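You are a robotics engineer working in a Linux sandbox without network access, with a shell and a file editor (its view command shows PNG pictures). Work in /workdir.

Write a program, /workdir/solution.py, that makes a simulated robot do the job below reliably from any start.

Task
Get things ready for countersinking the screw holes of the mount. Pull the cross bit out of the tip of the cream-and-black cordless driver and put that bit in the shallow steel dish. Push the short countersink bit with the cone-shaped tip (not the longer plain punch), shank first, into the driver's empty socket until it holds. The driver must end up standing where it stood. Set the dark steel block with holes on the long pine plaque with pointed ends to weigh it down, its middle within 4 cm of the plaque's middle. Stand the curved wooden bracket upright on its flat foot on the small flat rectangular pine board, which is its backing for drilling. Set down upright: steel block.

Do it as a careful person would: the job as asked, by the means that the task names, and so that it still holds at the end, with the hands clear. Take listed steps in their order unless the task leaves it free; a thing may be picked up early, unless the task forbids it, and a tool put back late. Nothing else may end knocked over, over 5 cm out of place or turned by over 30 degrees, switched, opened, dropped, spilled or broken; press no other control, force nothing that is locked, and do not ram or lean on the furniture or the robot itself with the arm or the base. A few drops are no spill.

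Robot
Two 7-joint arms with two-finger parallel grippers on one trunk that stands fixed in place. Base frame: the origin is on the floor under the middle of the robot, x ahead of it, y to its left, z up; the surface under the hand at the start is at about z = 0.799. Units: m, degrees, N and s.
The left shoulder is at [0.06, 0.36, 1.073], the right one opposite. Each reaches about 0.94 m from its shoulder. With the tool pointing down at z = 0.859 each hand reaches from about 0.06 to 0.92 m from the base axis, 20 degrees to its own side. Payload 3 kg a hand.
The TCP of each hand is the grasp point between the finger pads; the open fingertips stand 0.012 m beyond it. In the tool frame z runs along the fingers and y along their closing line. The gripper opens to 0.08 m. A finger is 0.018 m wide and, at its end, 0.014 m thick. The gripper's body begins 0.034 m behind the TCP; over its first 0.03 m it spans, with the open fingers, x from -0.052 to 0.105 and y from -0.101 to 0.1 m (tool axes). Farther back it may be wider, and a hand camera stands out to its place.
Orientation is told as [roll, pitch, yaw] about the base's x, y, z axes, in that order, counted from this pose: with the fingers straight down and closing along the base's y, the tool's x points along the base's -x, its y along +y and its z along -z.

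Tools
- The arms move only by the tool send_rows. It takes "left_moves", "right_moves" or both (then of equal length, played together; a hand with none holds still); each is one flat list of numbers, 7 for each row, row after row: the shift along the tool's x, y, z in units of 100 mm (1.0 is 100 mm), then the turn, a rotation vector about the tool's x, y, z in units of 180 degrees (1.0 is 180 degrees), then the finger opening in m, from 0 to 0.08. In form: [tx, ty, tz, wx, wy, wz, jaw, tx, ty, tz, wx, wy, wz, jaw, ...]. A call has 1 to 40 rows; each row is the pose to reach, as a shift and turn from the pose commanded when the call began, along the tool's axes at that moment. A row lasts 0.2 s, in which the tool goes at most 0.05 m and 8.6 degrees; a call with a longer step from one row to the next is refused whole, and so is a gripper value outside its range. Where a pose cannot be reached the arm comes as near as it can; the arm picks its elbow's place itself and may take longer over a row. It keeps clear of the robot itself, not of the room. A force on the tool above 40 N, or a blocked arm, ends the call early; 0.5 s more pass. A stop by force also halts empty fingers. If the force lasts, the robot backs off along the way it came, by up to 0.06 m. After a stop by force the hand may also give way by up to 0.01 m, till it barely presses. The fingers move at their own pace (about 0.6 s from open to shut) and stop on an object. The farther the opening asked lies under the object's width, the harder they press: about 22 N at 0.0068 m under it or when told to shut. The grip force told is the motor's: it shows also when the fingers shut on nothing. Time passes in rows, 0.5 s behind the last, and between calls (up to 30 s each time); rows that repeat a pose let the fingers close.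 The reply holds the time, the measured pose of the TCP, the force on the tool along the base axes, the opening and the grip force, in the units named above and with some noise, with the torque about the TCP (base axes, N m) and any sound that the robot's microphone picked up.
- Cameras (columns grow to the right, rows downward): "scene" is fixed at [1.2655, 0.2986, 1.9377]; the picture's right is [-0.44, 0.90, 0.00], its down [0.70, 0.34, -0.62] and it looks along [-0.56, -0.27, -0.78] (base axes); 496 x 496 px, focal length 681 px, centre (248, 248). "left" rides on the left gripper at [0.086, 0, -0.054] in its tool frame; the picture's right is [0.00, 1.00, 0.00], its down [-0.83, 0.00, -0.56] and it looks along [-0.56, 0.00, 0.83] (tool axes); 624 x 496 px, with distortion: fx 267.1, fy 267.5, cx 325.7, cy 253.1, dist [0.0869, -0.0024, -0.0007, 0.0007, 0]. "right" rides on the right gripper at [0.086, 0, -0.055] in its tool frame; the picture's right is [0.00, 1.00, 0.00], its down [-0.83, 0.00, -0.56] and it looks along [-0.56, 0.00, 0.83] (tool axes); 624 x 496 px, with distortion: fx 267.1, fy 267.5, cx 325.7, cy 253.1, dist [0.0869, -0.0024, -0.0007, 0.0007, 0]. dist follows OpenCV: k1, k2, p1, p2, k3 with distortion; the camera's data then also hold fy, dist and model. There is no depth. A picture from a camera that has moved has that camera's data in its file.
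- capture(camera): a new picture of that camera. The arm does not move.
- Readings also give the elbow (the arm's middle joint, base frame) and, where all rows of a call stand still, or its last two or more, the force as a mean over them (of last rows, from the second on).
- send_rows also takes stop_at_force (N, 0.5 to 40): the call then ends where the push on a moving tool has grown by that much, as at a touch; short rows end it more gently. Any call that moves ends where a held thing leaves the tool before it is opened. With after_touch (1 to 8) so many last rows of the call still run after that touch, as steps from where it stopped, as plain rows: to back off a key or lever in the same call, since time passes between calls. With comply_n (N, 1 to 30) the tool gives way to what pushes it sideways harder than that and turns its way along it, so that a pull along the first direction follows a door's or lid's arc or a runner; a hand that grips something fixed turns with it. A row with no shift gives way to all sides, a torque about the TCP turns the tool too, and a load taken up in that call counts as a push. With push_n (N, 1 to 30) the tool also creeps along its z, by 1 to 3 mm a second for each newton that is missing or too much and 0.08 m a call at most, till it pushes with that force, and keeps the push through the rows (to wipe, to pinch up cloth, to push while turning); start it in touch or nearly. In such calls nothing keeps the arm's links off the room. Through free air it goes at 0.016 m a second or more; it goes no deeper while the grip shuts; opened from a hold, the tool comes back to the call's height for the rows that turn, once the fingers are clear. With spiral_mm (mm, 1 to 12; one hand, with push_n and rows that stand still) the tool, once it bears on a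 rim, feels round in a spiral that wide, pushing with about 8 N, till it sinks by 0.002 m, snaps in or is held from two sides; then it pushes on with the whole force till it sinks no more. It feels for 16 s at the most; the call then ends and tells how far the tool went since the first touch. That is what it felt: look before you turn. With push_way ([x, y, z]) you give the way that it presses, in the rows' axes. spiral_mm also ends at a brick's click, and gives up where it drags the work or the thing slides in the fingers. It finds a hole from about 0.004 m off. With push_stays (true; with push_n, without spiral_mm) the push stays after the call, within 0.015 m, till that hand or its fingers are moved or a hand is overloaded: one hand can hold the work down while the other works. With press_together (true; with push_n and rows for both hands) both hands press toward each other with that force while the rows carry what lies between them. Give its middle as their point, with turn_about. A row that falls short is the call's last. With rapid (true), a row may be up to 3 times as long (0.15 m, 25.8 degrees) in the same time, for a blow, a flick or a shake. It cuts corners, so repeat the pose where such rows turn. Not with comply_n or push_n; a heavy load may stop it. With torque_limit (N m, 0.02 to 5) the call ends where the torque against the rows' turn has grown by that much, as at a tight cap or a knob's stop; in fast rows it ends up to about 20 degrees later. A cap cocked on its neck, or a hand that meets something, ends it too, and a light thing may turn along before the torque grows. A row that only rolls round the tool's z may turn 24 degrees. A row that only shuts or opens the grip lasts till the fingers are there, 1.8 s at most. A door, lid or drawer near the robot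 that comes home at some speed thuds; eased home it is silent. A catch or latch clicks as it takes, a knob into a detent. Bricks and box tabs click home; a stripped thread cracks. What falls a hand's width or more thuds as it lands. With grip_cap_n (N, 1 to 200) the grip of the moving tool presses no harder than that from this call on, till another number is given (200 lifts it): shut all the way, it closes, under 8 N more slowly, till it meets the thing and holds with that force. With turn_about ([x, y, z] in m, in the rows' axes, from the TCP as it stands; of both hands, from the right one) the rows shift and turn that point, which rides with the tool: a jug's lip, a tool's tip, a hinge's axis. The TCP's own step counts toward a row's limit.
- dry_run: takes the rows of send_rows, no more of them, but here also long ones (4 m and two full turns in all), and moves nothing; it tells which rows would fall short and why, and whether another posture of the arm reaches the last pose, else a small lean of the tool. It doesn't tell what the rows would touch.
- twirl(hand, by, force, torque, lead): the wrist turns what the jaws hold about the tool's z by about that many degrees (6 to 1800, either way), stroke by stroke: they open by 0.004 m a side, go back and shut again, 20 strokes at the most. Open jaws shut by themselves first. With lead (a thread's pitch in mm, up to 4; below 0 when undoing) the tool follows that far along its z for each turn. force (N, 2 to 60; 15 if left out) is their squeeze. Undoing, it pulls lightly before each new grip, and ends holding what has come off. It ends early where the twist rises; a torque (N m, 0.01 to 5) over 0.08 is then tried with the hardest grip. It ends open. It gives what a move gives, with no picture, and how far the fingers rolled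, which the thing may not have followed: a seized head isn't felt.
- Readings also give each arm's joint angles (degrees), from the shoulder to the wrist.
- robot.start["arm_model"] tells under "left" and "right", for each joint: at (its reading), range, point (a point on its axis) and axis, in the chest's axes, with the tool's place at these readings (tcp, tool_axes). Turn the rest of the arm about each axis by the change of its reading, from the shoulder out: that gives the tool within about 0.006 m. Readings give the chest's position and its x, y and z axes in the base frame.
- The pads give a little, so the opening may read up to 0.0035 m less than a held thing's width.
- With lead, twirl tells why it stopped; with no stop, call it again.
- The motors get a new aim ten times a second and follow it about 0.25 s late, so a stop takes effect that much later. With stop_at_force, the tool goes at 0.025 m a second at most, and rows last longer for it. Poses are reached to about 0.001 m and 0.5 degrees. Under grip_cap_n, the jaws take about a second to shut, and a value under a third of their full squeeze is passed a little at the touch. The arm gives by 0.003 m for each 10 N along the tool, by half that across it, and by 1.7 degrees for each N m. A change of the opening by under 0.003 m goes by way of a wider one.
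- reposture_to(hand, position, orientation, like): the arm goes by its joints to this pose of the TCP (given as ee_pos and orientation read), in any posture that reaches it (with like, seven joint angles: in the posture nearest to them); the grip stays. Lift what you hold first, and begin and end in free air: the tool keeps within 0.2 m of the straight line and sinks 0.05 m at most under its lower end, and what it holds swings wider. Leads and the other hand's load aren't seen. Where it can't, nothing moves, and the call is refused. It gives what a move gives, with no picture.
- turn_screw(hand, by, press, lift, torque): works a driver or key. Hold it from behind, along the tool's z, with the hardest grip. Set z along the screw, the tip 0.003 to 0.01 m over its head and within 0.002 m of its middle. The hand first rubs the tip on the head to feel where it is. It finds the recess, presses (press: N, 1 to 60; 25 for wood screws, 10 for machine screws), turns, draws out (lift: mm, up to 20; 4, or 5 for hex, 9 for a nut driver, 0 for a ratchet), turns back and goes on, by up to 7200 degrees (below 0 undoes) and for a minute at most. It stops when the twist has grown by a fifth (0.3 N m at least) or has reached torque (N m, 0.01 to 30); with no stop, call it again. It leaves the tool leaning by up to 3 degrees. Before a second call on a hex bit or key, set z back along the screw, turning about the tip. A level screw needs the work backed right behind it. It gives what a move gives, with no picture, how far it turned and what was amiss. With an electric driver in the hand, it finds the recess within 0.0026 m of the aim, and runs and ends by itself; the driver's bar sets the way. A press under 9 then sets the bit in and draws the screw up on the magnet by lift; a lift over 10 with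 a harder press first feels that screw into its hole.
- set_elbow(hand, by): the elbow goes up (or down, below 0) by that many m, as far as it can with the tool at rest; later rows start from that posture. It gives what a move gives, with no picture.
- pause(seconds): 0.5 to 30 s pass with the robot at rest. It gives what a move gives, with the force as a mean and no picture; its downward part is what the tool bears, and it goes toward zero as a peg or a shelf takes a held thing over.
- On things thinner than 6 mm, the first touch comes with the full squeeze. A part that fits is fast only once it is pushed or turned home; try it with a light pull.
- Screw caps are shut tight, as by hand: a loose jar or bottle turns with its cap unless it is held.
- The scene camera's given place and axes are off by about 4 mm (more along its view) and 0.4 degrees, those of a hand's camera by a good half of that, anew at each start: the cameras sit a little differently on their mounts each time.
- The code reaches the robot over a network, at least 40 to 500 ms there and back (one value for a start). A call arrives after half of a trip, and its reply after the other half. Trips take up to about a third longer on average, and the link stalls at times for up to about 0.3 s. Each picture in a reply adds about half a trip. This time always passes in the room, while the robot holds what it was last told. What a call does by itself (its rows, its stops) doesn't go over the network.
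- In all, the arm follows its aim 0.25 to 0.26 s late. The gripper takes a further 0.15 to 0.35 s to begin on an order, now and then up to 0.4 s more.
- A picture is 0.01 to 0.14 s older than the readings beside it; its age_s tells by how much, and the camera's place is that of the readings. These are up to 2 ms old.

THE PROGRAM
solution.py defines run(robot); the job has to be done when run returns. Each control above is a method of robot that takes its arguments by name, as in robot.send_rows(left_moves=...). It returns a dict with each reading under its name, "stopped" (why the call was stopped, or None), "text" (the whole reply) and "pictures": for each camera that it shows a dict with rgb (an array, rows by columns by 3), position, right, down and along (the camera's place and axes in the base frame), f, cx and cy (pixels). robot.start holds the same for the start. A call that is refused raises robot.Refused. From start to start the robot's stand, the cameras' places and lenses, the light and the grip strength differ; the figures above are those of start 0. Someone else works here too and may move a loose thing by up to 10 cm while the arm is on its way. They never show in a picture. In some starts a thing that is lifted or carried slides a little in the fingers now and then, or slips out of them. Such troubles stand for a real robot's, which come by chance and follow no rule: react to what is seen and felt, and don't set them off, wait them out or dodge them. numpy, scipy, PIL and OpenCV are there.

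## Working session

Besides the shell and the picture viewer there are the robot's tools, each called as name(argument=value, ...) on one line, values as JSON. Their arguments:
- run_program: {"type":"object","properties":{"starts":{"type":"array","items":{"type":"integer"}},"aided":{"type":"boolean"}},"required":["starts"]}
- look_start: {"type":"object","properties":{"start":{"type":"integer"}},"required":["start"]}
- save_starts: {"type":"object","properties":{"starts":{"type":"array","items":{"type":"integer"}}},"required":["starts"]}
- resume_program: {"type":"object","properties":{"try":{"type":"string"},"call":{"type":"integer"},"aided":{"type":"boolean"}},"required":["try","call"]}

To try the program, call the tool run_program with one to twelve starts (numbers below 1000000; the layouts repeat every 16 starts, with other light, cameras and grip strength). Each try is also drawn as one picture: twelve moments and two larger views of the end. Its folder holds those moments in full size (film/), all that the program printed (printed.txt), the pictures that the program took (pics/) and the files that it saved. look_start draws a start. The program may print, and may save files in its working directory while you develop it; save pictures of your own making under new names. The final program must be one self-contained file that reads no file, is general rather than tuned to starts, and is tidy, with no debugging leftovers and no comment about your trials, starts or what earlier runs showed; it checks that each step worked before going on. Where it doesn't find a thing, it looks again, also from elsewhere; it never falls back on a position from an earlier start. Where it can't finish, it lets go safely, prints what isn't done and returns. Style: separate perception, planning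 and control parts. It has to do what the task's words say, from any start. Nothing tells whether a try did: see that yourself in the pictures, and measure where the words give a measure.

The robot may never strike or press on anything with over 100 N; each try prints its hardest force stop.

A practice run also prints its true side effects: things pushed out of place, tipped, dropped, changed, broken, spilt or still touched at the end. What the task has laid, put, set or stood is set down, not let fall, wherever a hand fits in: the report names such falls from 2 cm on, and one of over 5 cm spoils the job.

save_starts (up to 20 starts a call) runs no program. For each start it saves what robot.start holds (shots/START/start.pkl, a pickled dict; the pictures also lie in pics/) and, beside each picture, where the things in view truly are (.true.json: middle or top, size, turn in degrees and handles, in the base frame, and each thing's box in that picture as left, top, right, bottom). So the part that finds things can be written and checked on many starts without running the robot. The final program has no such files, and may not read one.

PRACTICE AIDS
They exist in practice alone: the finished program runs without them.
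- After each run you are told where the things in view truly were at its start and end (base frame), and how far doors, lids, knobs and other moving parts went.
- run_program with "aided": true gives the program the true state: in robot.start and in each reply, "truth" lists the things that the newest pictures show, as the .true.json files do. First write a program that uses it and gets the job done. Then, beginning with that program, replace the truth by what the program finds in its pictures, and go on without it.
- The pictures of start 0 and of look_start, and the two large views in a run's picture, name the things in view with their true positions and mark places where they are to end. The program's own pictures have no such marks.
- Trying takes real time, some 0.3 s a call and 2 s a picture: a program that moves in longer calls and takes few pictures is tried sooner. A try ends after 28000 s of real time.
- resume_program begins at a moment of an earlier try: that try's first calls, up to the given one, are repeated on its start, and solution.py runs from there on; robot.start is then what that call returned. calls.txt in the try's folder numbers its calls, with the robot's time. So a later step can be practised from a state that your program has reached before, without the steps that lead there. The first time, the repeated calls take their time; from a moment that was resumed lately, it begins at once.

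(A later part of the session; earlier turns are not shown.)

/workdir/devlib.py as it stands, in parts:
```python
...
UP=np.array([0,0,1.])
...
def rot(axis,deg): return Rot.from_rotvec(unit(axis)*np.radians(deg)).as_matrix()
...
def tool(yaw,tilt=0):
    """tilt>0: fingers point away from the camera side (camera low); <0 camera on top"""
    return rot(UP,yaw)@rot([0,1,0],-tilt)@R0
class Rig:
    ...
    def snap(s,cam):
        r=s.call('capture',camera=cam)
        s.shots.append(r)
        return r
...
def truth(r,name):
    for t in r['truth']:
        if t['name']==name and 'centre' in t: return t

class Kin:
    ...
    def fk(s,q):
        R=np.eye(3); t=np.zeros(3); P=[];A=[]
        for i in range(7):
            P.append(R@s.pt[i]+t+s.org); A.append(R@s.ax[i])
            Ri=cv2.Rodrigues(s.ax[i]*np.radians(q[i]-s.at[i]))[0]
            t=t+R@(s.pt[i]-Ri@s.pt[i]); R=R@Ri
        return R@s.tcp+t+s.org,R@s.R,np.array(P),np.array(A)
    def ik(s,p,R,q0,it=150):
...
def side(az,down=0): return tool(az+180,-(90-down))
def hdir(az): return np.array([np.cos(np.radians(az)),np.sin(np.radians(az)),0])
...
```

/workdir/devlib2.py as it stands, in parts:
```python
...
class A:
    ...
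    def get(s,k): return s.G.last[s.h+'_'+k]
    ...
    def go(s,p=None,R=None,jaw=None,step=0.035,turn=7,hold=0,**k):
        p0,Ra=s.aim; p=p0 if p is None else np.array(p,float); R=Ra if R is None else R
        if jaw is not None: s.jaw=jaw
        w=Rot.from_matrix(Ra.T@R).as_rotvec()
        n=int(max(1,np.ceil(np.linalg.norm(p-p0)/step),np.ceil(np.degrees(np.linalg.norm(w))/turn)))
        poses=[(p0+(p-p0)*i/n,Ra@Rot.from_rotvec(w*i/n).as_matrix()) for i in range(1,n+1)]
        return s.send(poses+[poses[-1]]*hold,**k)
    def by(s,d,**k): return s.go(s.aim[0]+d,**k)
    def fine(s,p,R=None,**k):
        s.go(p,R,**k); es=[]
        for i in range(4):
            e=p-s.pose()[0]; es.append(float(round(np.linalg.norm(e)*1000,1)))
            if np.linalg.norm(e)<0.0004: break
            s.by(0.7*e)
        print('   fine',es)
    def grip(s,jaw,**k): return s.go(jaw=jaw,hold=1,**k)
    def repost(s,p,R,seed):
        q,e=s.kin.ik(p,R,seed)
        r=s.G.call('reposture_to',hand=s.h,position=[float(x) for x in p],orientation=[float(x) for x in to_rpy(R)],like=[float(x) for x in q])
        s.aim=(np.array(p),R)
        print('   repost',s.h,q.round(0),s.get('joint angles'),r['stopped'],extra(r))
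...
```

View /workdir/view/a.png

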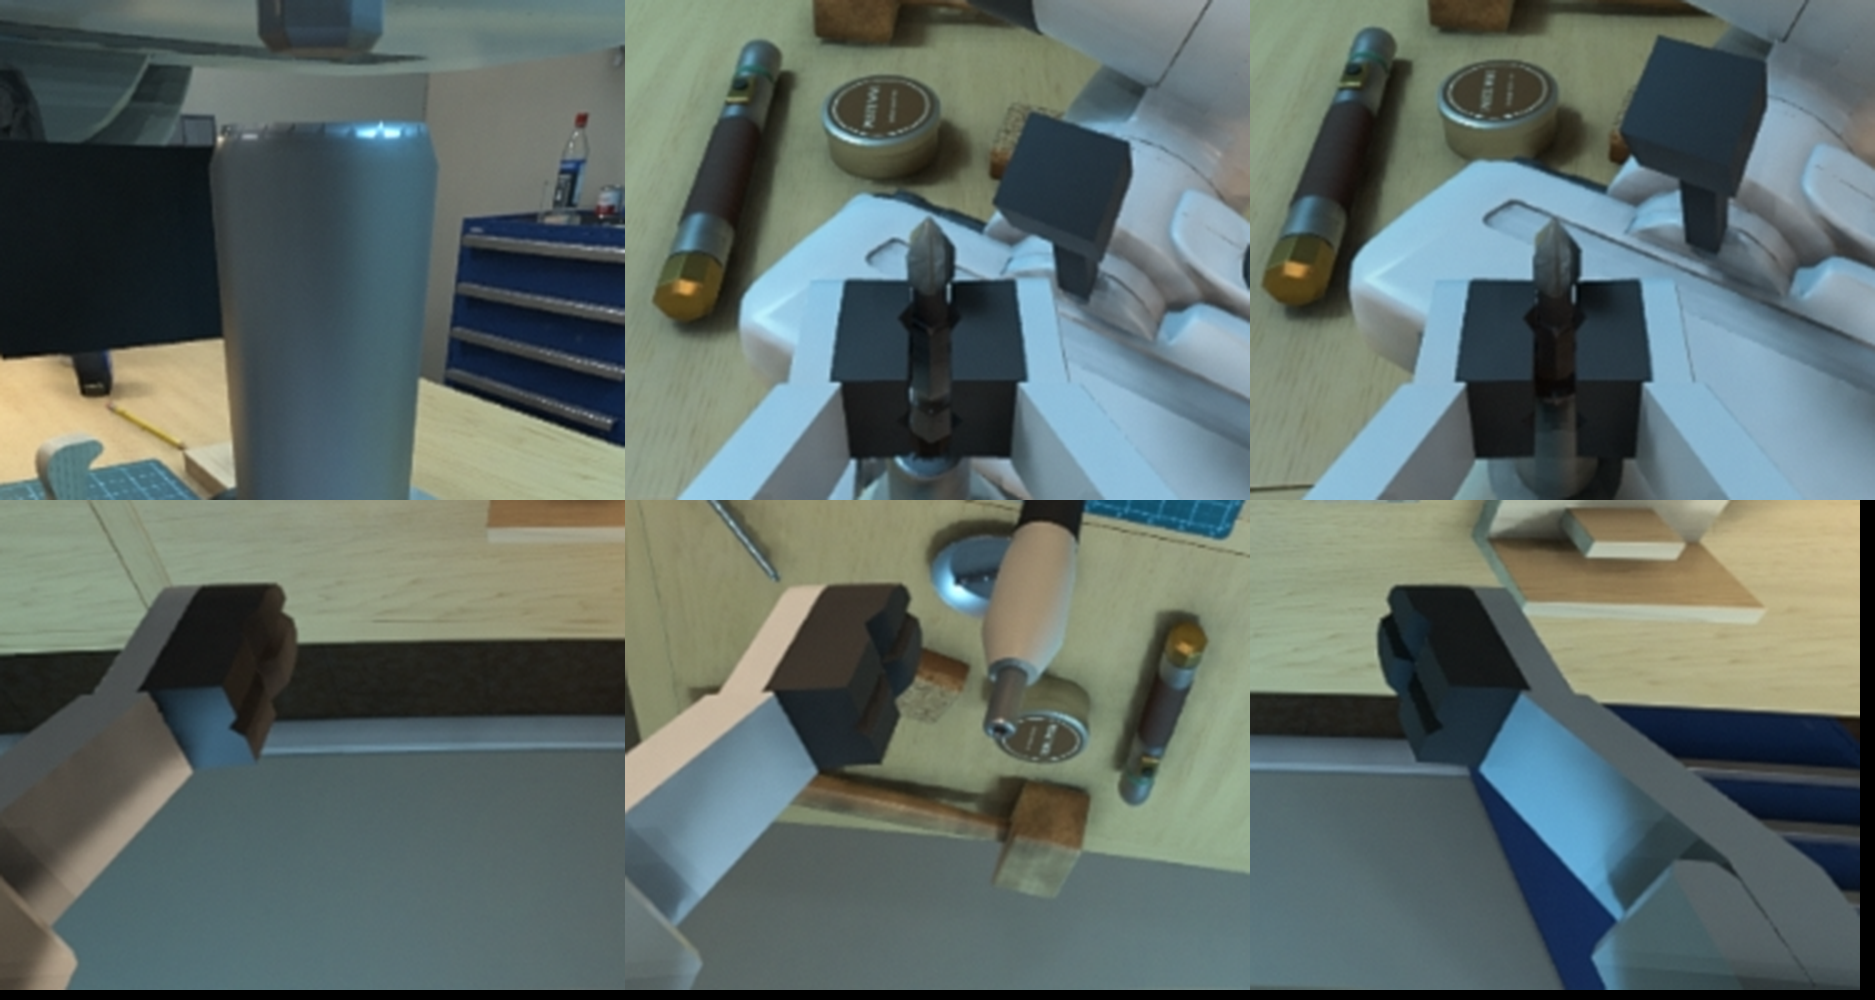

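```bash
cd /workdir && sed -n '76,90p' runs/012_start12/calls.txt | cut -c1-260; cat > solution.py <<'E'
import sys; sys.path.insert(0,'/workdir')
from devlib2 import *
def run(robot):
    robot.start.setdefault('arm_model',pickle.load(open('/workdir/shots/12/start.pkl','rb'))['arm_model'])
    G=Rig(robot); L=A(G,'left')
    def st(tag):
        r=G.snap('right'); r2=G.snap('scene')
        out=[t for t in r['truth']+r2['truth'] if t['name'] in('countersink bit','driver socket')]
        print(tag,L.get('ee_pos'),L.get('force'),L.get('moment'),L.get('opening'),[(t['name'][:7],t['centre'],t.get('yaw'),t.get('now')) for t in out[:2]])
    st('start')
    L.by(UP*0.002,step=0.001); st('up2')
    L.by(UP*0.002,step=0.001); st('up4')
    L.by(-UP*0.004,step=0.001); st('down')
    for k in range(4):
        p,R=L.aim; c=p+R@[0,0,0.009]; Q=rot(UP,8)
        L.go(c+Q@(p-c),Q@R,turn=3); st('turn')
    L.by(-UP*0.003,step=0.001); st('push')
    L.by(UP*0.003,step=0.001); st('back')
    L.by(UP*0.002,step=0.001); st('up2')
    L.by(UP*0.002,step=0.001); st('up4')
    L.by(UP*0.002,step=0.001); st('up6')
E
```

```text
76 92.6 s send_rows
77 92.7 s capture
78 92.9 s capture
79 94.4 s send_rows
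80 95.2 s send_rows
81 96.0 s send_rows
82 96.8 s send_rows
83 97.6 s send_rows
84 98.5 s send_rows
85 98.6 s capture
86 98.8 s capture
87 116.7 s send_rows
88 116.8 s capture
89 118.3 s send_rows
90 120.0 s send_rows
```

resume_program(try="012_start12", call=87, aided=true)

```text
start 12: the program ran to its end; ended at 125 s after 38 calls; force stops 0; side effects: driver is still touched; picture: runs/013_start12/film.png
truly, at the start (base frame, m): driver socket middle [0.65, -0.12, 1.0], turned to 0.0 degrees (shut 0.0, open 360.0); steel dish top [0.62, -0.28, 0.801], turned -90.0 degrees; countersink bit middle [0.672, 0.108, 0.805], turned 101.0 degrees; steel setup block middle [0.602, 0.268, 0.827], turned -55.0 degrees; pine plaque middle [0.538, 0.099, 0.811], turned -90.0 degrees; wooden bracket middle [0.683, 0.267, 0.838], turned 11.0 degrees; pine blank middle [0.4, 0.2, 0.812], turned -90.0 degrees; cross bit middle [0.65, -0.12, 1.021], turned -90.0 degrees; driver forward button middle [0.65, -0.143, 0.954], slid to -0.0 (shut 0.0, open 0.003); driver reverse button middle [0.65, -0.143, 0.934], slid to -0.0 (shut 0.0, open 0.003); cordless driver middle [0.65, -0.12, 0.894], turned -90.0 degrees; blue screwdriver middle [0.414, -0.232, 0.815], turned 26.0 degrees; centre punch middle [0.458, -0.022, 0.806], turned 42.0 degrees; steel dish middle [0.62, -0.28, 0.807], turned -90.0 degrees
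truly, at the end (base frame, m): driver socket middle [0.65, -0.12, 1.0], turned to 28.9 degrees (shut 0.0, open 360.0); steel dish top [0.62, -0.28, 0.801], turned -90.0 degrees; countersink bit middle [0.649, -0.121, 1.026], turned 117.0 degrees; steel setup block middle [0.602, 0.268, 0.827], turned -55.0 degrees; pine plaque middle [0.538, 0.099, 0.811], turned -90.0 degrees; wooden bracket middle [0.683, 0.267, 0.838], turned 11.0 degrees; pine blank middle [0.4, 0.2, 0.812], turned -90.0 degrees; driver reverse button middle [0.65, -0.143, 0.934], slid to -0.0 (shut 0.0, open 0.003); cordless driver middle [0.65, -0.12, 0.895], turned -90.0 degrees; driver forward button middle [0.65, -0.143, 0.954], slid to -0.0 (shut 0.0, open 0.003); steel dish middle [0.62, -0.28, 0.807], turned -90.0 degrees; cross bit middle [0.61, -0.292, 0.806], turned -63.0 degrees; screw case catch middle [0.776, 0.04, 0.817], turned to -0.0 degrees (shut 0.0, open 80.0); centre punch middle [0.458, -0.022, 0.806], turned 42.0 degrees; cutting mat middle [0.566, 0.107, 0.8], turned -90.0 degrees; screw case lid middle [0.809, 0.076, 0.82], turned to -0.0 degrees (shut 0.0, open 115.0)
truly, parts that move: driver socket turns from 0 (shut) to 360 (open) degrees: 0 at the start, -0.4 to 29.2 on the way, 28.9 at the end; driver forward button slides from 0 (shut) to 3 (open) mm: -0 at the start, -0 to -0 on the way, -0 at the end; driver reverse button slides from 0 (shut) to 3 (open) mm: -0 at the start, -0 to -0 on the way, -0 at the end; screw case catch turns from 0 (shut) to 80 (open) degrees: -0 at the start, -0 to -0 on the way, -0 at the end; screw case lid turns from 0 (shut) to 115 (open) degrees: -0 at the start, -0 to -0 on the way, -0 at the end
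start [0.65, -0.1111, 1.0238] [1.1, 1.3, 1.3] [0.0, 0.03, -0.01] 0.0065 [('driver ', [0.65, -0.12, 1.0], None, -0.3), ('counter', [0.65, -0.12, 1.02], 89.0, None)]
up2 [0.6504, -0.1112, 1.0243] [-0.3, 0.7, -5.5] [0.0, 0.02, 0.02] 0.0065 [('driver ', [0.65, -0.12, 1.0], None, -0.3), ('counter', [0.65, -0.12, 1.02], 88.0, None)]
   ! left 107.9 [ 0.6503 -0.1111  1.0276] [ 0.0003  0.     -0.0002]  ['heard: pop'] [-10.0, 46.4, 48.0, 95.9, 85.8, 48.9, 42.2]
up4 [0.6503, -0.1111, 1.0276] [0.9, -0.2, -0.4] [-0.03, 0.0, 0.01] 0.0065 [('driver ', [0.65, -0.12, 1.0], None, -0.4), ('counter', [0.65, -0.12, 1.024], 88.0, None)]
   ! left 109.9 [ 0.6503 -0.1112  1.0239] [ 0.0003 -0.0001  0.0001]  ['heard: snap'] [-9.9, 46.7, 47.9, 95.9, 85.9, 48.9, 41.8]
down [0.6503, -0.1112, 1.0239] [-0.8, 1.2, -1.1] [0.0, -0.04, -0.04] 0.0065 [('driver ', [0.65, -0.12, 1.0], None, -0.4), ('counter', [0.65, -0.12, 1.02], 88.0, None)]
turn [0.6489, -0.1109, 1.0239] [-0.8, 0.1, -0.1] [0.0, 0.03, -0.04] 0.0065 [('driver ', [0.65, -0.12, 1.0], None, 6.9), ('counter', [0.65, -0.12, 1.02], 96.0, None)]
turn [0.6478, -0.1109, 1.024] [0.6, 0.6, -0.1] [-0.02, -0.01, 0.0] 0.0065 [('driver ', [0.65, -0.12, 1.0], None, 14.5), ('counter', [0.65, -0.12, 1.02], 103.0, None)]
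turn [0.6466, -0.1116, 1.024] [1.4, -0.2, -0.2] [0.11, -0.06, 0.01] 0.0065 [('driver ', [0.65, -0.12, 1.0], None, 22.0), ('counter', [0.65, -0.12, 1.02], 111.0, None)]
turn [0.645, -0.1126, 1.024] [1.6, 2.0, 0.9] [0.07, -0.06, 0.05] 0.0065 [('driver ', [0.65, -0.12, 1.0], None, 29.2), ('counter', [0.65, -0.12, 1.02], 118.0, None)]
push [0.6449, -0.1125, 1.0239] [0.3, 2.4, 5.9] [0.06, 0.11, 0.0] 0.0064 [('driver ', [0.65, -0.12, 1.0], None, 28.9), ('counter', [0.65, -0.12, 1.02], 118.0, None)]
back [0.6445, -0.1126, 1.024] [2.2, 1.7, -0.2] [0.0, -0.13, -0.02] 0.0065 [('driver ', [0.649, -0.12, 1.0], None, 29.2), ('counter', [0.649, -0.12, 1.02], 118.0, None)]
up2 [0.6444, -0.113, 1.0242] [3.4, 0.2, -5.6] [0.04, -0.04, 0.02] 0.0065 [('driver ', [0.649, -0.12, 1.0], None, 28.9), ('counter', [0.649, -0.12, 1.02], 118.0, None)]
up4 [0.6443, -0.1134, 1.0274] [1.0, 1.8, -0.4] [0.03, -0.01, -0.01] 0.0064 [('driver ', [0.65, -0.12, 1.0], None, 28.9), ('counter', [0.649, -0.121, 1.024], 117.0, None)]
up6 [0.6443, -0.1132, 1.0302] [0.7, 0.5, -0.7] [0.0, -0.02, 0.02] 0.0064 [('driver ', [0.65, -0.12, 1.0], None, 28.9), ('counter', [0.649, -0.121, 1.026], 117.0, None)]
```

```bash
cd /workdir && cat > solution.py <<'E'
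import sys; sys.path.insert(0,'/workdir')
from devlib2 import *
import contextlib,io
def run(robot):
    robot.start.setdefault('arm_model',pickle.load(open('/workdir/shots/12/start.pkl','rb'))['arm_model'])
    G=Rig(robot); L=A(G,'left'); out=[]
    def st():
        r=G.snap('right'); r2=G.snap('scene') if not truth(r,'countersink bit') else r
        b=truth(r2,'countersink bit'); s=truth(r,'driver socket')
        return b['yaw'],s['now'],b['centre'][2],b['tilt']
    with contextlib.redirect_stdout(io.StringIO()) as f:
        p,R=L.pose(); C=p+R@[0,0,0.009]; z0=p[2]; az0=-90
        def pose(az,h,off=(0,0)):
            R=side(az); return np.array([C[0]+off[0],C[1]+off[1],z0+h])-R@[0,0,0.009],R
        az=-90
        for off,push in(((0,0),3),((0.0005,0),3),((0,0.0008),3),((0,0),8),((0.0006,0.0006),8)):
            L.go(*pose(az,0.022),step=0.004)
            y,s,_,_=st(); rel=(y-90-s+30)%60-30   # misalignment at the present azimuth
            a0=az-rel
            while a0>-50: a0-=60
            while a0<-110: a0+=60
            sgn=1 if a0<-80 else -1
            a1=a0+sgn*20
            L.fine(*pose(a1,0.022,off),turn=4)
            L.go(*pose(a1,0.016,off),stop_at_force=2,step=0.002)
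            log=[(a1,st(),round(L.pose()[0][2]-z0,4))]
            for k in range(1,8):
                az=a1-sgn*5*k; p,R=pose(az,0,off); p[2]=L.aim[0][2]
                r=L.go(p,R,turn=2.5,push_n=push,push_way=[-1,0,0])
                L.aim=(np.r_[p[:2],L.pose()[0][2]],R)
                log.append((az,st(),round(L.pose()[0][2]-z0,4),L.get('opening')))
                if L.pose()[0][2]<z0+0.014: break
            out.append((off,push,a0,log))
    for o in out:
        print(o[:3]); print('   ',[(round(l[0]),round((l[1][0]-90-l[1][1]+30)%60-30),l[1][1],l[2]*1000) for l in o[3]],o[3][-1][3])
E
```

```text
(no output)
```

resume_program(try="012_start12", call=87, aided=true)

```text
start 12: the program ran to its end; ended at 164 s after 75 calls; force stops 0; side effects: driver is still touched; picture: runs/014_start12/film.png
truly, at the start (base frame, m): driver socket middle [0.65, -0.12, 1.0], turned to 0.0 degrees (shut 0.0, open 360.0); steel dish top [0.62, -0.28, 0.801], turned -90.0 degrees; countersink bit middle [0.672, 0.108, 0.805], turned 101.0 degrees; steel setup block middle [0.602, 0.268, 0.827], turned -55.0 degrees; pine plaque middle [0.538, 0.099, 0.811], turned -90.0 degrees; wooden bracket middle [0.683, 0.267, 0.838], turned 11.0 degrees; pine blank middle [0.4, 0.2, 0.812], turned -90.0 degrees; cross bit middle [0.65, -0.12, 1.021], turned -90.0 degrees; driver forward button middle [0.65, -0.143, 0.954], slid to -0.0 (shut 0.0, open 0.003); driver reverse button middle [0.65, -0.143, 0.934], slid to -0.0 (shut 0.0, open 0.003); cordless driver middle [0.65, -0.12, 0.894], turned -90.0 degrees; blue screwdriver middle [0.414, -0.232, 0.815], turned 26.0 degrees; centre punch middle [0.458, -0.022, 0.806], turned 42.0 degrees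; steel dish middle [0.62, -0.28, 0.807], turned -90.0 degrees
truly, at the end (base frame, m): driver socket middle [0.65, -0.119, 1.0], turned to -26.8 degrees (shut 0.0, open 360.0); countersink bit middle [0.651, -0.119, 1.027], turned 110.0 degrees; steel setup block middle [0.602, 0.268, 0.827], turned -55.0 degrees; pine plaque middle [0.538, 0.099, 0.811], turned -90.0 degrees; wooden bracket middle [0.683, 0.267, 0.838], turned 11.0 degrees; pine blank middle [0.4, 0.2, 0.812], turned -90.0 degrees; driver reverse button middle [0.65, -0.142, 0.934], slid to -0.0 (shut 0.0, open 0.003); cordless driver middle [0.65, -0.12, 0.895], turned -90.0 degrees; driver forward button middle [0.65, -0.142, 0.954], slid to -0.0 (shut 0.0, open 0.003); cutting mat middle [0.566, 0.107, 0.8], turned -90.0 degrees; screw case lid middle [0.809, 0.076, 0.82], turned to -0.0 degrees (shut 0.0, open 115.0); clear screw case middle [0.808, 0.077, 0.809], turned -90.0 degrees; blue screwdriver middle [0.414, -0.232, 0.815], turned 26.0 degrees; sanding block middle [0.55, -0.43, 0.814], turned -20.0 degrees; paste wax tin lid middle [0.69, -0.46, 0.83], turned -90.0 degrees; paste wax tin middle [0.69, -0.46, 0.816], turned -90.0 degrees
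truly, parts that move: driver socket turns from 0 (shut) to 360 (open) degrees: 0 at the start, -30.5 to 0 on the way, -26.8 at the end; driver forward button slides from 0 (shut) to 3 (open) mm: -0 at the start, -0 to -0 on the way, -0 at the end; driver reverse button slides from 0 (shut) to 3 (open) mm: -0 at the start, -0 to -0 on the way, -0 at the end; screw case lid turns from 0 (shut) to 115 (open) degrees: -0 at the start, -0 to -0 on the way, -0 at the end
((0, 0), 3, -89.2)
    [(-69, 19, -0.2, np.float64(18.2)), (-74, 15, -0.6, np.float64(18.1)), (-79, 11, -0.7, np.float64(17.9)), (-84, 6, -0.7, np.float64(14.9)), (-89, 1, -0.7, np.float64(11.9))] 0.0065
((0.0005, 0), 3, -89.9)
    [(-70, 20, -0.7, np.float64(18.1)), (-75, 15, -0.7, np.float64(15.0)), (-80, 10, -0.7, np.float64(12.5))] 0.0065
((0, 0.0008), 3, -89.60000000000001)
    [(-70, 20, -0.7, np.float64(18.0)), (-75, 15, -0.7, np.float64(15.100000000000001)), (-80, 10, -0.7, np.float64(12.200000000000001))] 0.0065
((0, 0), 8, -89.30000000000001)
    [(-69, 21, -0.7, np.float64(18.1)), (-74, 18, -4.1, np.float64(18.0)), (-79, 18, -8.8, np.float64(18.0)), (-84, 17, -13.2, np.float64(18.0)), (-89, 17, -17.6, np.float64(17.8)), (-94, 15, -21.2, np.float64(17.9)), (-99, 15, -25.8, np.float64(18.0)), (-104, 14, -30.5, np.float64(17.8))] 0.0065
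((0.0006, 0.0006), 8, -58.80000000000001)
    [(-79, -20, -30.5, np.float64(18.0)), (-74, -18, -26.8, np.float64(17.9)), (-69, -13, -26.8, np.float64(7.4))] 0.0065
```

```bash
cd /workdir && cat runs/012_start6/log.txt | tail -12 | cut -c1-250; python - <<'E'
from devlib import *
np.set_printoptions(precision=3,suppress=True,linewidth=200)
st=pickle.load(open('shots/0/start.pkl','rb'))
K={h:Kin(st,h) for h in('left','right')}
for h in K: print(K[h].rng.tolist()); print(K[h].fk(K[h].at)[2])
def show(tag,h,p,R,seed):
    q,e=K[h].ik(np.array(p),R,seed); P=K[h].fk(q)[2]
    m=np.min(np.minimum(q-K[h].rng[:,0],K[h].rng[:,1]-q))
    print(tag,q.round(0),'err %.3f margin %.0f'%(e,m),'elbow',P[3],'wrist',P[5])
for D in([0.7,-0.17],[0.65,-0.12],[0.79,-0.2],[0.6,-0.2]):
  for az in(45,60,90):
    show(f'R pull {D} {az}','right',[*D,1.03],side(az),[-43,50,53,115,100,46,16])
for yaw in(-120,-90,-60,0,60):
    show(f'R dish {yaw}','right',[0.67,-0.33,0.815],tool(yaw),[3,48,0,82,1,80,yaw])
for D in([0.7,-0.17],[0.65,-0.12],[0.79,-0.2],[0.7,-0.27],[0.6,-0.2]):
  for az in(-100,-70,-40):
    show(f'L {D} {az}','left',[*D,1.03],side(az),[11,64,30,70,87,54,44])
E
```

```text
    L.repost(np.array([D[0],D[1]+0.12,1.13]),I,[11,64,30,70,87,54,44]); inhand(L,'countersink bit','turned')
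    ~~~~~~~~^^^^^^^^^^^^^^^^^^^^^^^^^^^^^^^^^^^^^^^^^^^^^^^^^^^^^^^^^^
  File "/workdir/devlib2.py", line 50, in _repost
    r=s.G.call('reposture_to',hand=s.h,position=[float(x) for x in pi],orientation=[float(x) for x in to_rpy(Ri)],like=[float(x) for x in q])
  File "/workdir/devlib.py", line 18, in call
    r=getattr(s.robot,name)(**k)
    return self._answer()
           ~~~~~~~~~~~~^^
Refused: it found no way there; nothing moved
[[-164.0, 164.0], [-99.0, 99.0], [-164.0, 164.0], [6.0, 174.0], [-164.0, 164.0], [-33.0, 179.0], [-209.0, 119.0]]
[[ 0.06   0.36   1.073]
 [ 0.06   0.36   1.073]
 [-0.034  0.371  1.375]
 [ 0.044  0.356  1.399]
 [ 0.43   0.285  1.4  ]
 [ 0.43   0.285  1.4  ]
 [ 0.517  0.269  1.293]]
[[-164.0, 164.0], [-99.0, 99.0], [-164.0, 164.0], [6.0, 174.0], [-164.0, 164.0], [-33.0, 179.0], [-209.0, 119.0]]
[[ 0.06  -0.36   1.073]
 [ 0.06  -0.36   1.073]
 [ 0.095 -0.355  1.387]
 [ 0.175 -0.338  1.378]
 [ 0.557 -0.255  1.416]
 [ 0.557 -0.255  1.416]
 [ 0.643 -0.236  1.309]]
R pull [0.7, -0.17] 45 [-56.  43.  72. 120. 127.  34.   2.] err 0.000 margin 37 elbow [ 0.256 -0.51   1.287] wrist [ 0.552 -0.315  1.118]
R pull [0.7, -0.17] 60 [-56.  47.  71. 118.  96.  36.  25.] err 0.000 margin 52 elbow [ 0.262 -0.523  1.271] wrist [ 0.564 -0.331  1.11 ]
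R pull [0.7, -0.17] 90 [-34.  40.  40. 101.  72.  74.  49.] err 0.000 margin 59 elbow [ 0.298 -0.454  1.276] wrist [ 0.634 -0.377  1.088]
R pull [0.65, -0.12] 45 [-55.  35.  73. 128. 139.  40.  -4.] err 0.000 margin 25 elbow [ 0.241 -0.478  1.318] wrist [ 0.507 -0.27   1.118]
R pull [0.65, -0.12] 60 [-58.  46.  77. 124. 108.  33.  14.] err 0.000 margin 50 elbow [ 0.256 -0.521  1.278] wrist [ 0.529 -0.289  1.116]
R pull [0.65, -0.12] 90 [-39.  36.  50. 112.  74.  67.  44.] err 0.000 margin 62 elbow [ 0.278 -0.457  1.296] wrist [ 0.588 -0.327  1.093]
R pull [0.79, -0.2] 45 [-47.  53.  67. 102. 111.  26.  13.] err 0.000 margin 46 elbow [ 0.3   -0.507  1.238] wrist [ 0.629 -0.332  1.116]
R pull [0.79, -0.2] 60 [-43.  49.  57. 100.  86.  41.  38.] err 0.000 margin 50 elbow [ 0.303 -0.491  1.247] wrist [ 0.639 -0.352  1.099]
R pull [0.79, -0.2] 90 [-19.  51.  23.  75.  73.  84.  58.] err 0.000 margin 48 elbow [ 0.348 -0.425  1.213] wrist [ 0.715 -0.407  1.077]
R pull [0.6, -0.2] 45 [-79.  39.  87. 140. 129.  38.  -2.] err 0.000 margin 34 elbow [ 0.178 -0.543  1.317] wrist [ 0.455 -0.348  1.118]
R pull [0.6, -0.2] 60 [-78.  41.  84. 137. 101.  40.  19.] err 0.000 margin 37 elbow [ 0.185 -0.552  1.306] wrist [ 0.471 -0.365  1.113]
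R pull [0.6, -0.2] 90 [-51.  28.  50. 123.  73.  77.  42.] err 0.000 margin 51 elbow [ 0.231 -0.472  1.328] wrist [ 0.542 -0.407  1.096]
R dish -120 [ -57.   67.   69.  108.  -73.   64. -198.] err 0.000 margin 11 elbow [ 0.289 -0.572  1.168] wrist [ 0.605 -0.389  1.022]
R dish -90 [ -60.   75.   74.  108.  -80.   71. -208.] err 0.094 margin 1 elbow [ 0.286 -0.588  1.135] wrist [ 0.606 -0.391  1.022]
R dish -60 [ 40.  41. -39. 111.  39.  41.  38.] err 0.000 margin 58 elbow [ 0.289 -0.234  1.268] wrist [ 0.588 -0.297  1.022]
R dish 0 [  5.  33.  -2. 113.   2.  34.   2.] err 0.000 margin 61 elbow [ 0.299 -0.343  1.294] wrist [ 0.582 -0.332  1.022]
R dish 60 [-17.  35.  20. 113. -20.  36. -44.] err 0.000 margin 61 elbow [ 0.301 -0.406  1.288] wrist [ 0.585 -0.354  1.022]
L [0.7, -0.17] -100 [12. 57. 27. 66. 79. 64. 59.] err 0.000 margin 42 elbow [0.35  0.26  1.185] wrist [0.661 0.047 1.075]
L [0.7, -0.17] -70 [ -4.  59.  59.  81. 104.  23.  23.] err 0.000 margin 40 elbow [0.356 0.31  1.201] wrist [0.597 0.013 1.111]
L [0.7, -0.17] -40 [-10.  69.  69.  85. 163.  32. -56.] err 0.057 margin 1 elbow [0.374 0.338 1.16 ] wrist [0.588 0.019 1.078]
L [0.65, -0.12] -100 [-2. 47. 38. 88. 79. 61. 51.] err 0.000 margin 52 elbow [0.337 0.32  1.242] wrist [0.619 0.096 1.086]
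L [0.65, -0.12] -70 [-18.  54.  66.  99. 113.  25.  12.] err 0.000 margin 45 elbow [0.344 0.373 1.233] wrist [0.563 0.068 1.116]
L [0.65, -0.12] -40 [-23.  63.  73. 105. 163.  39. -54.] err 0.058 margin 1 elbow [0.361 0.401 1.192] wrist [0.537 0.068 1.08 ]
L [0.79, -0.2] -100 [18. 87. 59. 20. 33. 62. 83.] err 0.038 margin 12 elbow [0.34  0.195 1.048] wrist [0.698 0.032 1.044]
L [0.79, -0.2] -70 [19. 68. 35. 46. 88. 30. 54.] err 0.000 margin 31 elbow [0.345 0.211 1.128] wrist [ 0.652 -0.03   1.081]
L [0.79, -0.2] -40 [ 27.  81.  54.  17. 146.   1. -19.] err 0.000 margin 11 elbow [0.315 0.155 1.072] wrist [ 0.65  -0.045  1.113]
L [0.7, -0.27] -100 [21. 88. 71. 27. 23. 54. 82.] err 0.000 margin 11 elbow [0.328 0.174 1.059] wrist [ 0.65  -0.051  1.042]
L [0.7, -0.27] -70 [ 17.  65.  49.  58. 100.  19.  33.] err 0.000 margin 34 elbow [0.337 0.209 1.156] wrist [ 0.585 -0.092  1.104]
L [0.7, -0.27] -40 [  6.  89.  84.  60. 163.  26. -79.] err 0.058 margin 1 elbow [0.366 0.245 1.071] wrist [ 0.597 -0.071  1.046]
L [0.6, -0.2] -100 [ 2. 49. 44. 89. 82. 51. 48.] err 0.000 margin 50 elbow [0.334 0.291 1.236] wrist [0.572 0.015 1.089]
L [0.6, -0.2] -70 [ -6.  52.  62.  95. 129.  25.   1.] err 0.000 margin 35 elbow [0.34  0.318 1.236] wrist [ 0.528 -0.006  1.118]
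L [0.6, -0.2] -40 [-17.  82.  82. 103. 163.  47. -77.] err 0.073 margin 1 elbow [0.385 0.372 1.104] wrist [ 0.495 -0.001  1.048]
```

```bash
cd /workdir && python - <<'E'
import numpy as np,cv2,pickle
rows=[]
for ss in((0,1,2,3),(5,6,7,9),(10,11,13,15)):
    a=[];b=[]
    for s in ss:
        im=pickle.load(open(f'shots/{s}/start.pkl','rb'))['pictures']['left']['rgb'][:330,20:480]
        f=im.astype(np.float32)+8
        rho=np.log(f[...,0]/f[...,1])
        a.append(im); b.append(np.dstack([np.clip((rho+1.2)/1.6*255,0,255).astype(np.uint8)]*3))
    rows+=[np.hstack(a),np.hstack(b)]
cv2.imwrite('view/a.png',np.vstack(rows)[:1650,:,::-1])
E
```

```text
(no output)
```

View /workdir/view/a.png

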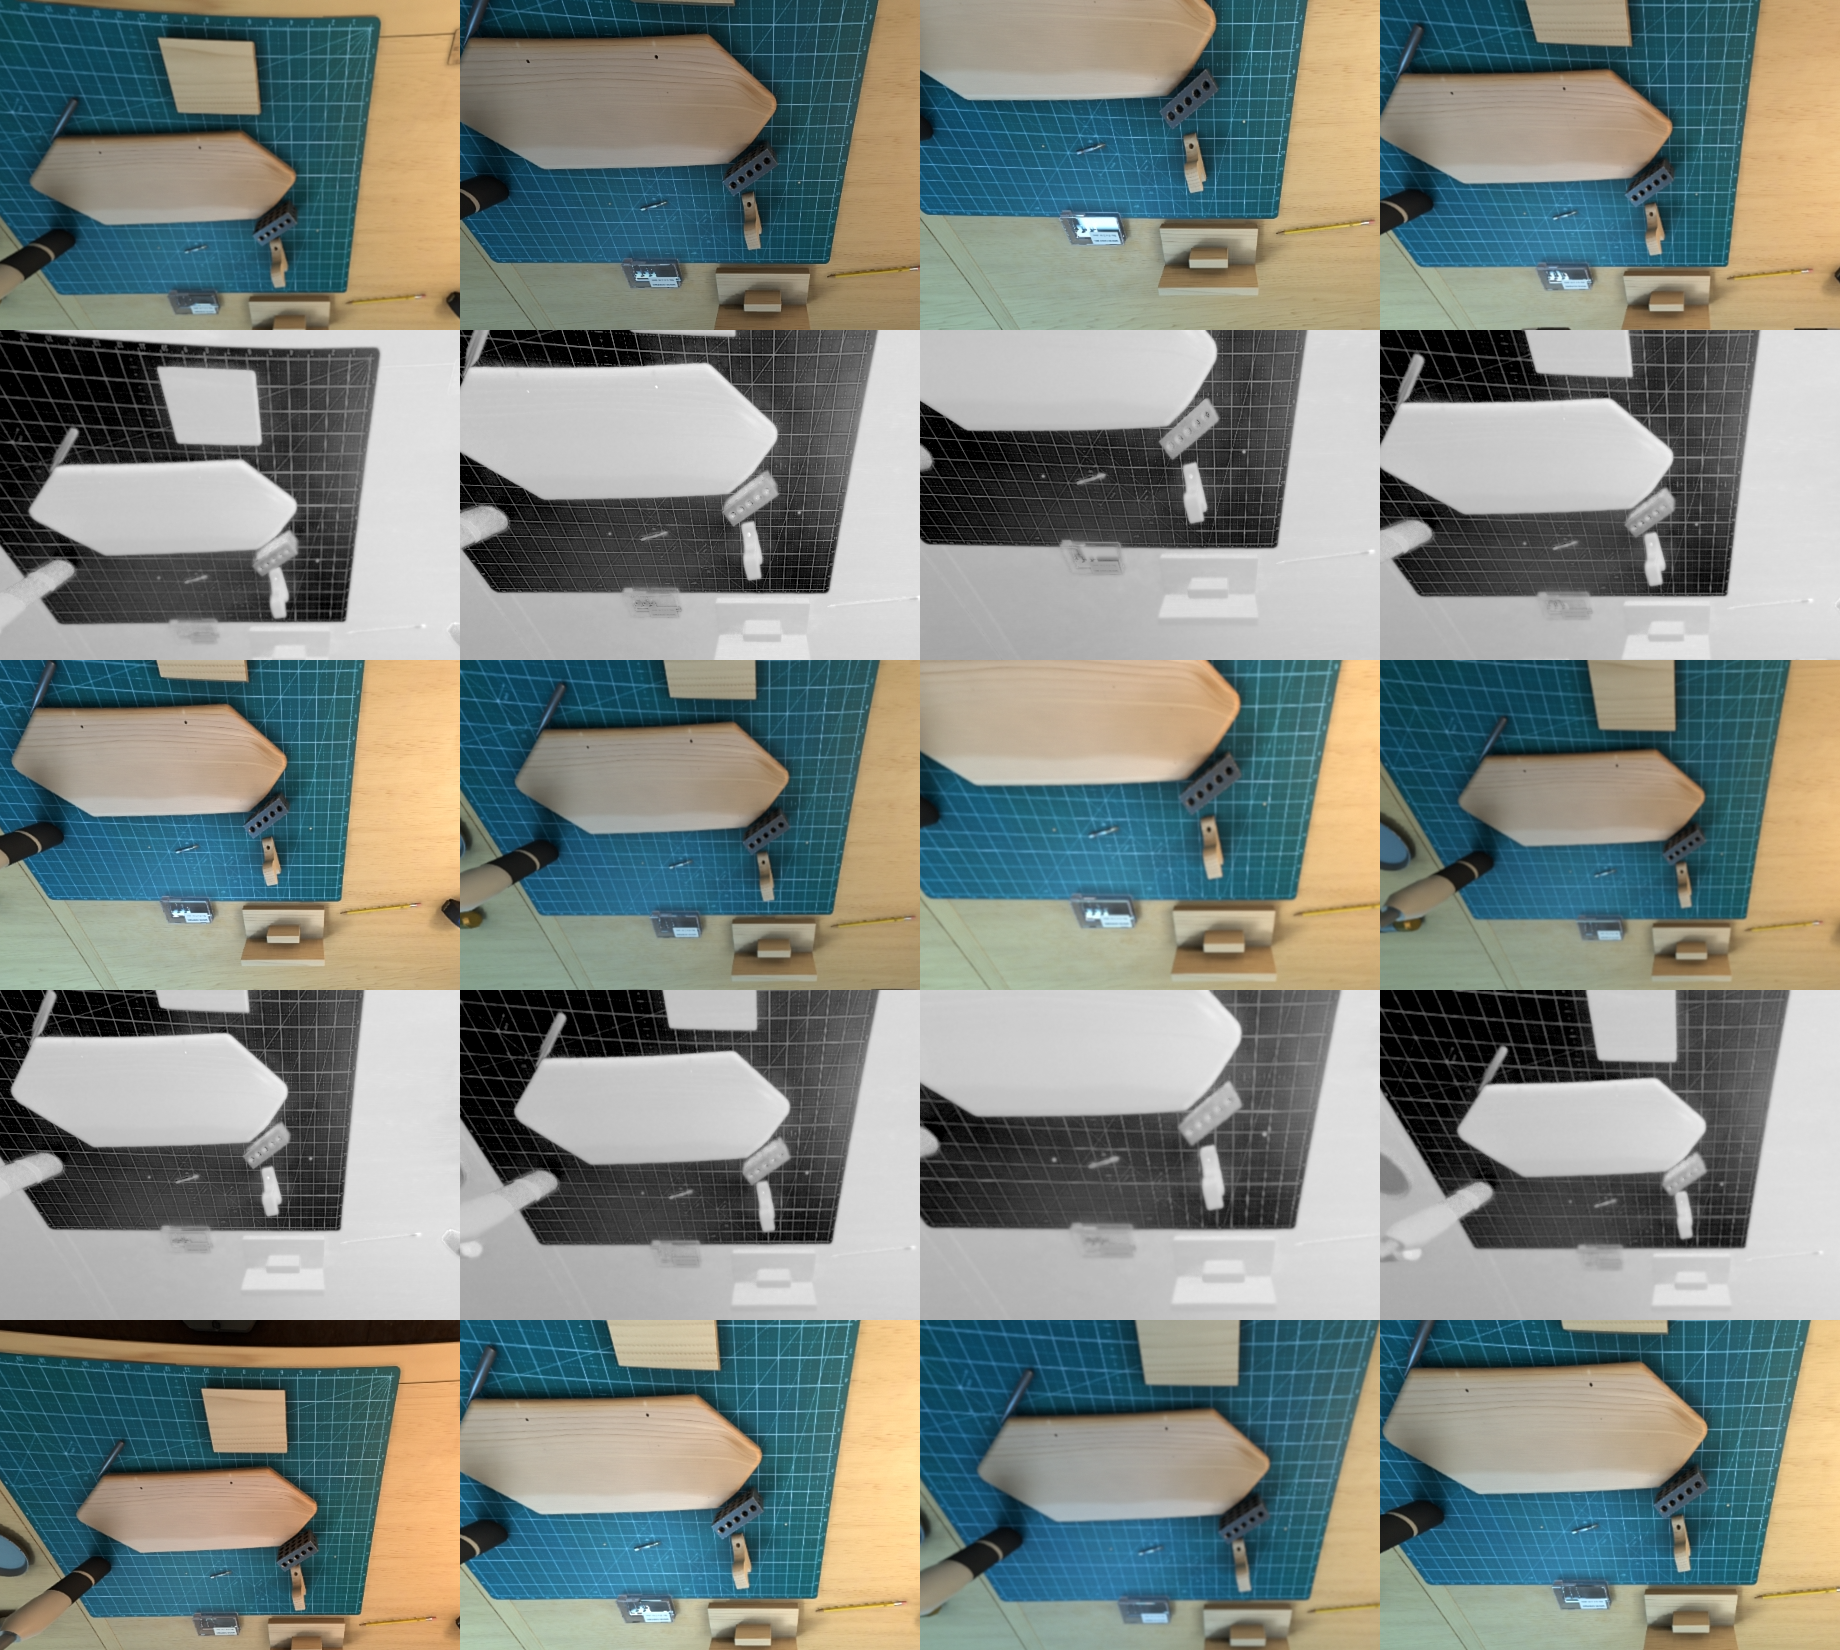

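```bash
cd /workdir && cat > solution.py <<'E'
import sys; sys.path.insert(0,'/workdir')
from devlib2 import *
import contextlib,io
def run(robot):
    G=Rig(robot); L=A(G,'left'); Rr=A(G,'right'); K={t['name']:np.array(t['centre']) for t in robot.start['truth'] if 'centre' in t}
    data={'start':{k:v for k,v in robot.start.items()}}
    def shot(a,tag):
        r=G.snap(a.h); data[tag]=dict(pic=r['pictures'][a.h],truth=r['truth'],pose=a.pose(),jaw=a.get('opening'),hand=a.h)
    def cam_at(a,c,R): a.go(c-R@[0.086,0,-0.054],R)
    with open('log.txt','w') as f, contextlib.redirect_stdout(f):
        for j in(0.04,0.0,0.08):
            L.grip(j); shot(L,f'jawL{j}'); Rr.grip(j); shot(Rr,f'jawR{j}')
        Rr.go([0.5,-0.4,1.2])
        P=K['pine plaque']; cam_at(L,P+[0,0,0.34],tool(0,-15)); shot(L,'plaque')
        B=K['wooden bracket']; cam_at(L,B+[0,0,0.16],tool(11,-20)); shot(L,'bracket top')
        cam_at(L,B+[0,0,0.25],tool(-79,-20)); cam_at(L,B+hdir(101)*0.11+[0,0,0.12],tool(-79,10)); shot(L,'bracket side')
        cam_at(L,B+hdir(101)*0.13+[0,0,0.07],tool(-79,-0)) if 0 else None
        L.by(UP*0.12)
        C=K['countersink bit']; cam_at(L,C+[0,0,0.25],tool(-74,-25)); cam_at(L,C+[0,0,0.12],tool(-74,-25)); shot(L,'bit')
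        L.by(UP*0.2); L.go([0.5,0.4,1.2],tool(0,0))
        S=K['steel dish']; cam_at(Rr,S+[0,-0.02,0.4],tool(0,-20)); cam_at(Rr,S+[0,-0.02,0.19],tool(0,-20)); shot(Rr,'dish'); Rr.by(UP*0.2)
        D=K['cordless driver'].copy(); D[2]=0
        Rr.repost(D-hdir(60)*0.16+UP*1.15,side(60),[-56,47,71,118,96,36,25]); shot(Rr,'drv0')
        Rr.go(D-hdir(60)*0.12+UP*1.03); shot(Rr,'drv1')
        Rr.go(D-hdir(60)*0.12+UP*0.95); shot(Rr,'drv2')
        Rr.go(D-hdir(90)*0.12+UP*0.95,side(90)); shot(Rr,'drv3')
        Rr.go(D-hdir(60)*0.05+UP*0.95,side(60)); shot(Rr,'drv4')
        Rr.go(D-hdir(60)*0.0+UP*0.96); shot(Rr,'drv5')
        Rr.go(D-hdir(60)*0.0+UP*0.925); shot(Rr,'drv6')
        Rr.go(D-hdir(60)*0.04+UP*0.925); Rr.go(D-hdir(60)*0.04+UP*1.03); shot(Rr,'drv7')
        Rr.go(D-hdir(60)*0.007+UP*1.028); shot(Rr,'drv8')
    pickle.dump(data,open('data.pkl','wb'))
E
```

```text
(no output)
```

run_program(starts=[2], aided=true)

```text
start 2: the program ran to its end; ended at 56 s after 51 calls; force stops 0; side effects: none; picture: runs/015_start2/film.png
truly, at the start (base frame, m): driver socket middle [0.65, -0.17, 1.0], turned to 0.0 degrees (shut 0.0, open 360.0); steel dish top [0.62, -0.33, 0.801], turned -90.0 degrees; countersink bit middle [0.672, 0.058, 0.805], turned 101.0 degrees; steel setup block middle [0.602, 0.218, 0.827], turned -55.0 degrees; pine plaque middle [0.538, 0.049, 0.811], turned -90.0 degrees; wooden bracket middle [0.683, 0.217, 0.838], turned 11.0 degrees; pine blank middle [0.4, 0.15, 0.812], turned -90.0 degrees; cross bit middle [0.65, -0.17, 1.021], turned -90.0 degrees; driver forward button middle [0.65, -0.193, 0.954], slid to -0.0 (shut 0.0, open 0.003); driver reverse button middle [0.65, -0.193, 0.934],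 slid to -0.0 (shut 0.0, open 0.003); cordless driver middle [0.65, -0.17, 0.894], turned -90.0 degrees; blue screwdriver middle [0.414, -0.282, 0.815], turned 26.0 degrees; steel dish middle [0.62, -0.33, 0.807], turned -90.0 degrees; centre punch middle [0.458, -0.072, 0.806], turned 42.0 degrees; sanding block middle [0.55, -0.48, 0.814], turned -20.0 degrees; slotted pine stand middle [0.853, 0.235, 0.843], turned -90.0 degrees
truly, at the end (base frame, m): driver socket middle [0.65, -0.17, 1.0], turned to 0.0 degrees (shut 0.0, open 360.0); steel dish top [0.62, -0.33, 0.801], turned -90.0 degrees; countersink bit middle [0.672, 0.058, 0.805], turned 101.0 degrees; steel setup block middle [0.602, 0.218, 0.827], turned -55.0 degrees; pine plaque middle [0.538, 0.049, 0.811], turned -90.0 degrees; wooden bracket middle [0.683, 0.217, 0.838], turned 11.0 degrees; pine blank middle [0.4, 0.15, 0.812], turned -90.0 degrees; cross bit middle [0.65, -0.17, 1.021], turned -90.0 degrees; driver forward button middle [0.65, -0.193, 0.954], slid to -0.0 (shut 0.0, open 0.003); cordless driver middle [0.65, -0.17, 0.894], turned -90.0 degrees; steel dish middle [0.62, -0.33, 0.807], turned -90.0 degrees; wood chip middle [0.671, -0.013, 0.803], turned -90.0 degrees; screw case catch middle [0.776, -0.01, 0.817], turned to -0.0 degrees (shut 0.0, open 80.0); centre punch middle [0.458, -0.072, 0.806], turned 42.0 degrees; wood screw middle [0.805, -0.011, 0.807], turned -97.0 degrees; wood screw middle [0.806, 0.003, 0.807], turned -90.0 degrees
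truly, parts that move: driver socket turns from 0 (shut) to 360 (open) degrees: 0 at the start, 0 to 0 on the way, 0 at the end; driver forward button slides from 0 (shut) to 3 (open) mm: -0 at the start, -0 to -0 on the way, -0 at the end; driver reverse button slides from 0 (shut) to 3 (open) mm: -0 at the start, -0 to -0 on the way, -0 at the end; screw case catch turns from 0 (shut) to 80 (open) degrees: -0 at the start, -0 to -0 on the way, -0 at the end; screw case lid turns from 0 (shut) to 115 (open) degrees: -0 at the start, -0 to -0 on the way, -0 at the end; hilt button slides from 0 (shut) to 2 (open) mm: -0 at the start, -0 to -0 on the way, -0 at the end; lamp shade turns from -20 (shut) to 50 (open) degrees: 0 at the start, 0 to 0 on the way, 0 at the end
```

```bash
cd /workdir && cp runs/015_start2/data.pkl geo2.pkl && python - <<'E'
import pickle,cv2,numpy as np
d=pickle.load(open('geo2.pkl','rb'))
def m(keys,out):
    ims=[d[k]['pic']['rgb'] for k in keys]
    while len(ims)%3: ims.append(ims[0]*0)
    cv2.imwrite(out,np.vstack([np.hstack(ims[i:i+3]) for i in range(0,len(ims),3)])[...,::-1])
m(['plaque','bracket top','bracket side','bit','dish','jawL0.0'],'view/a.png')
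m([f'drv{i}' for i in range(9)],'view/b.png')
E
```

```text
(no output)
```

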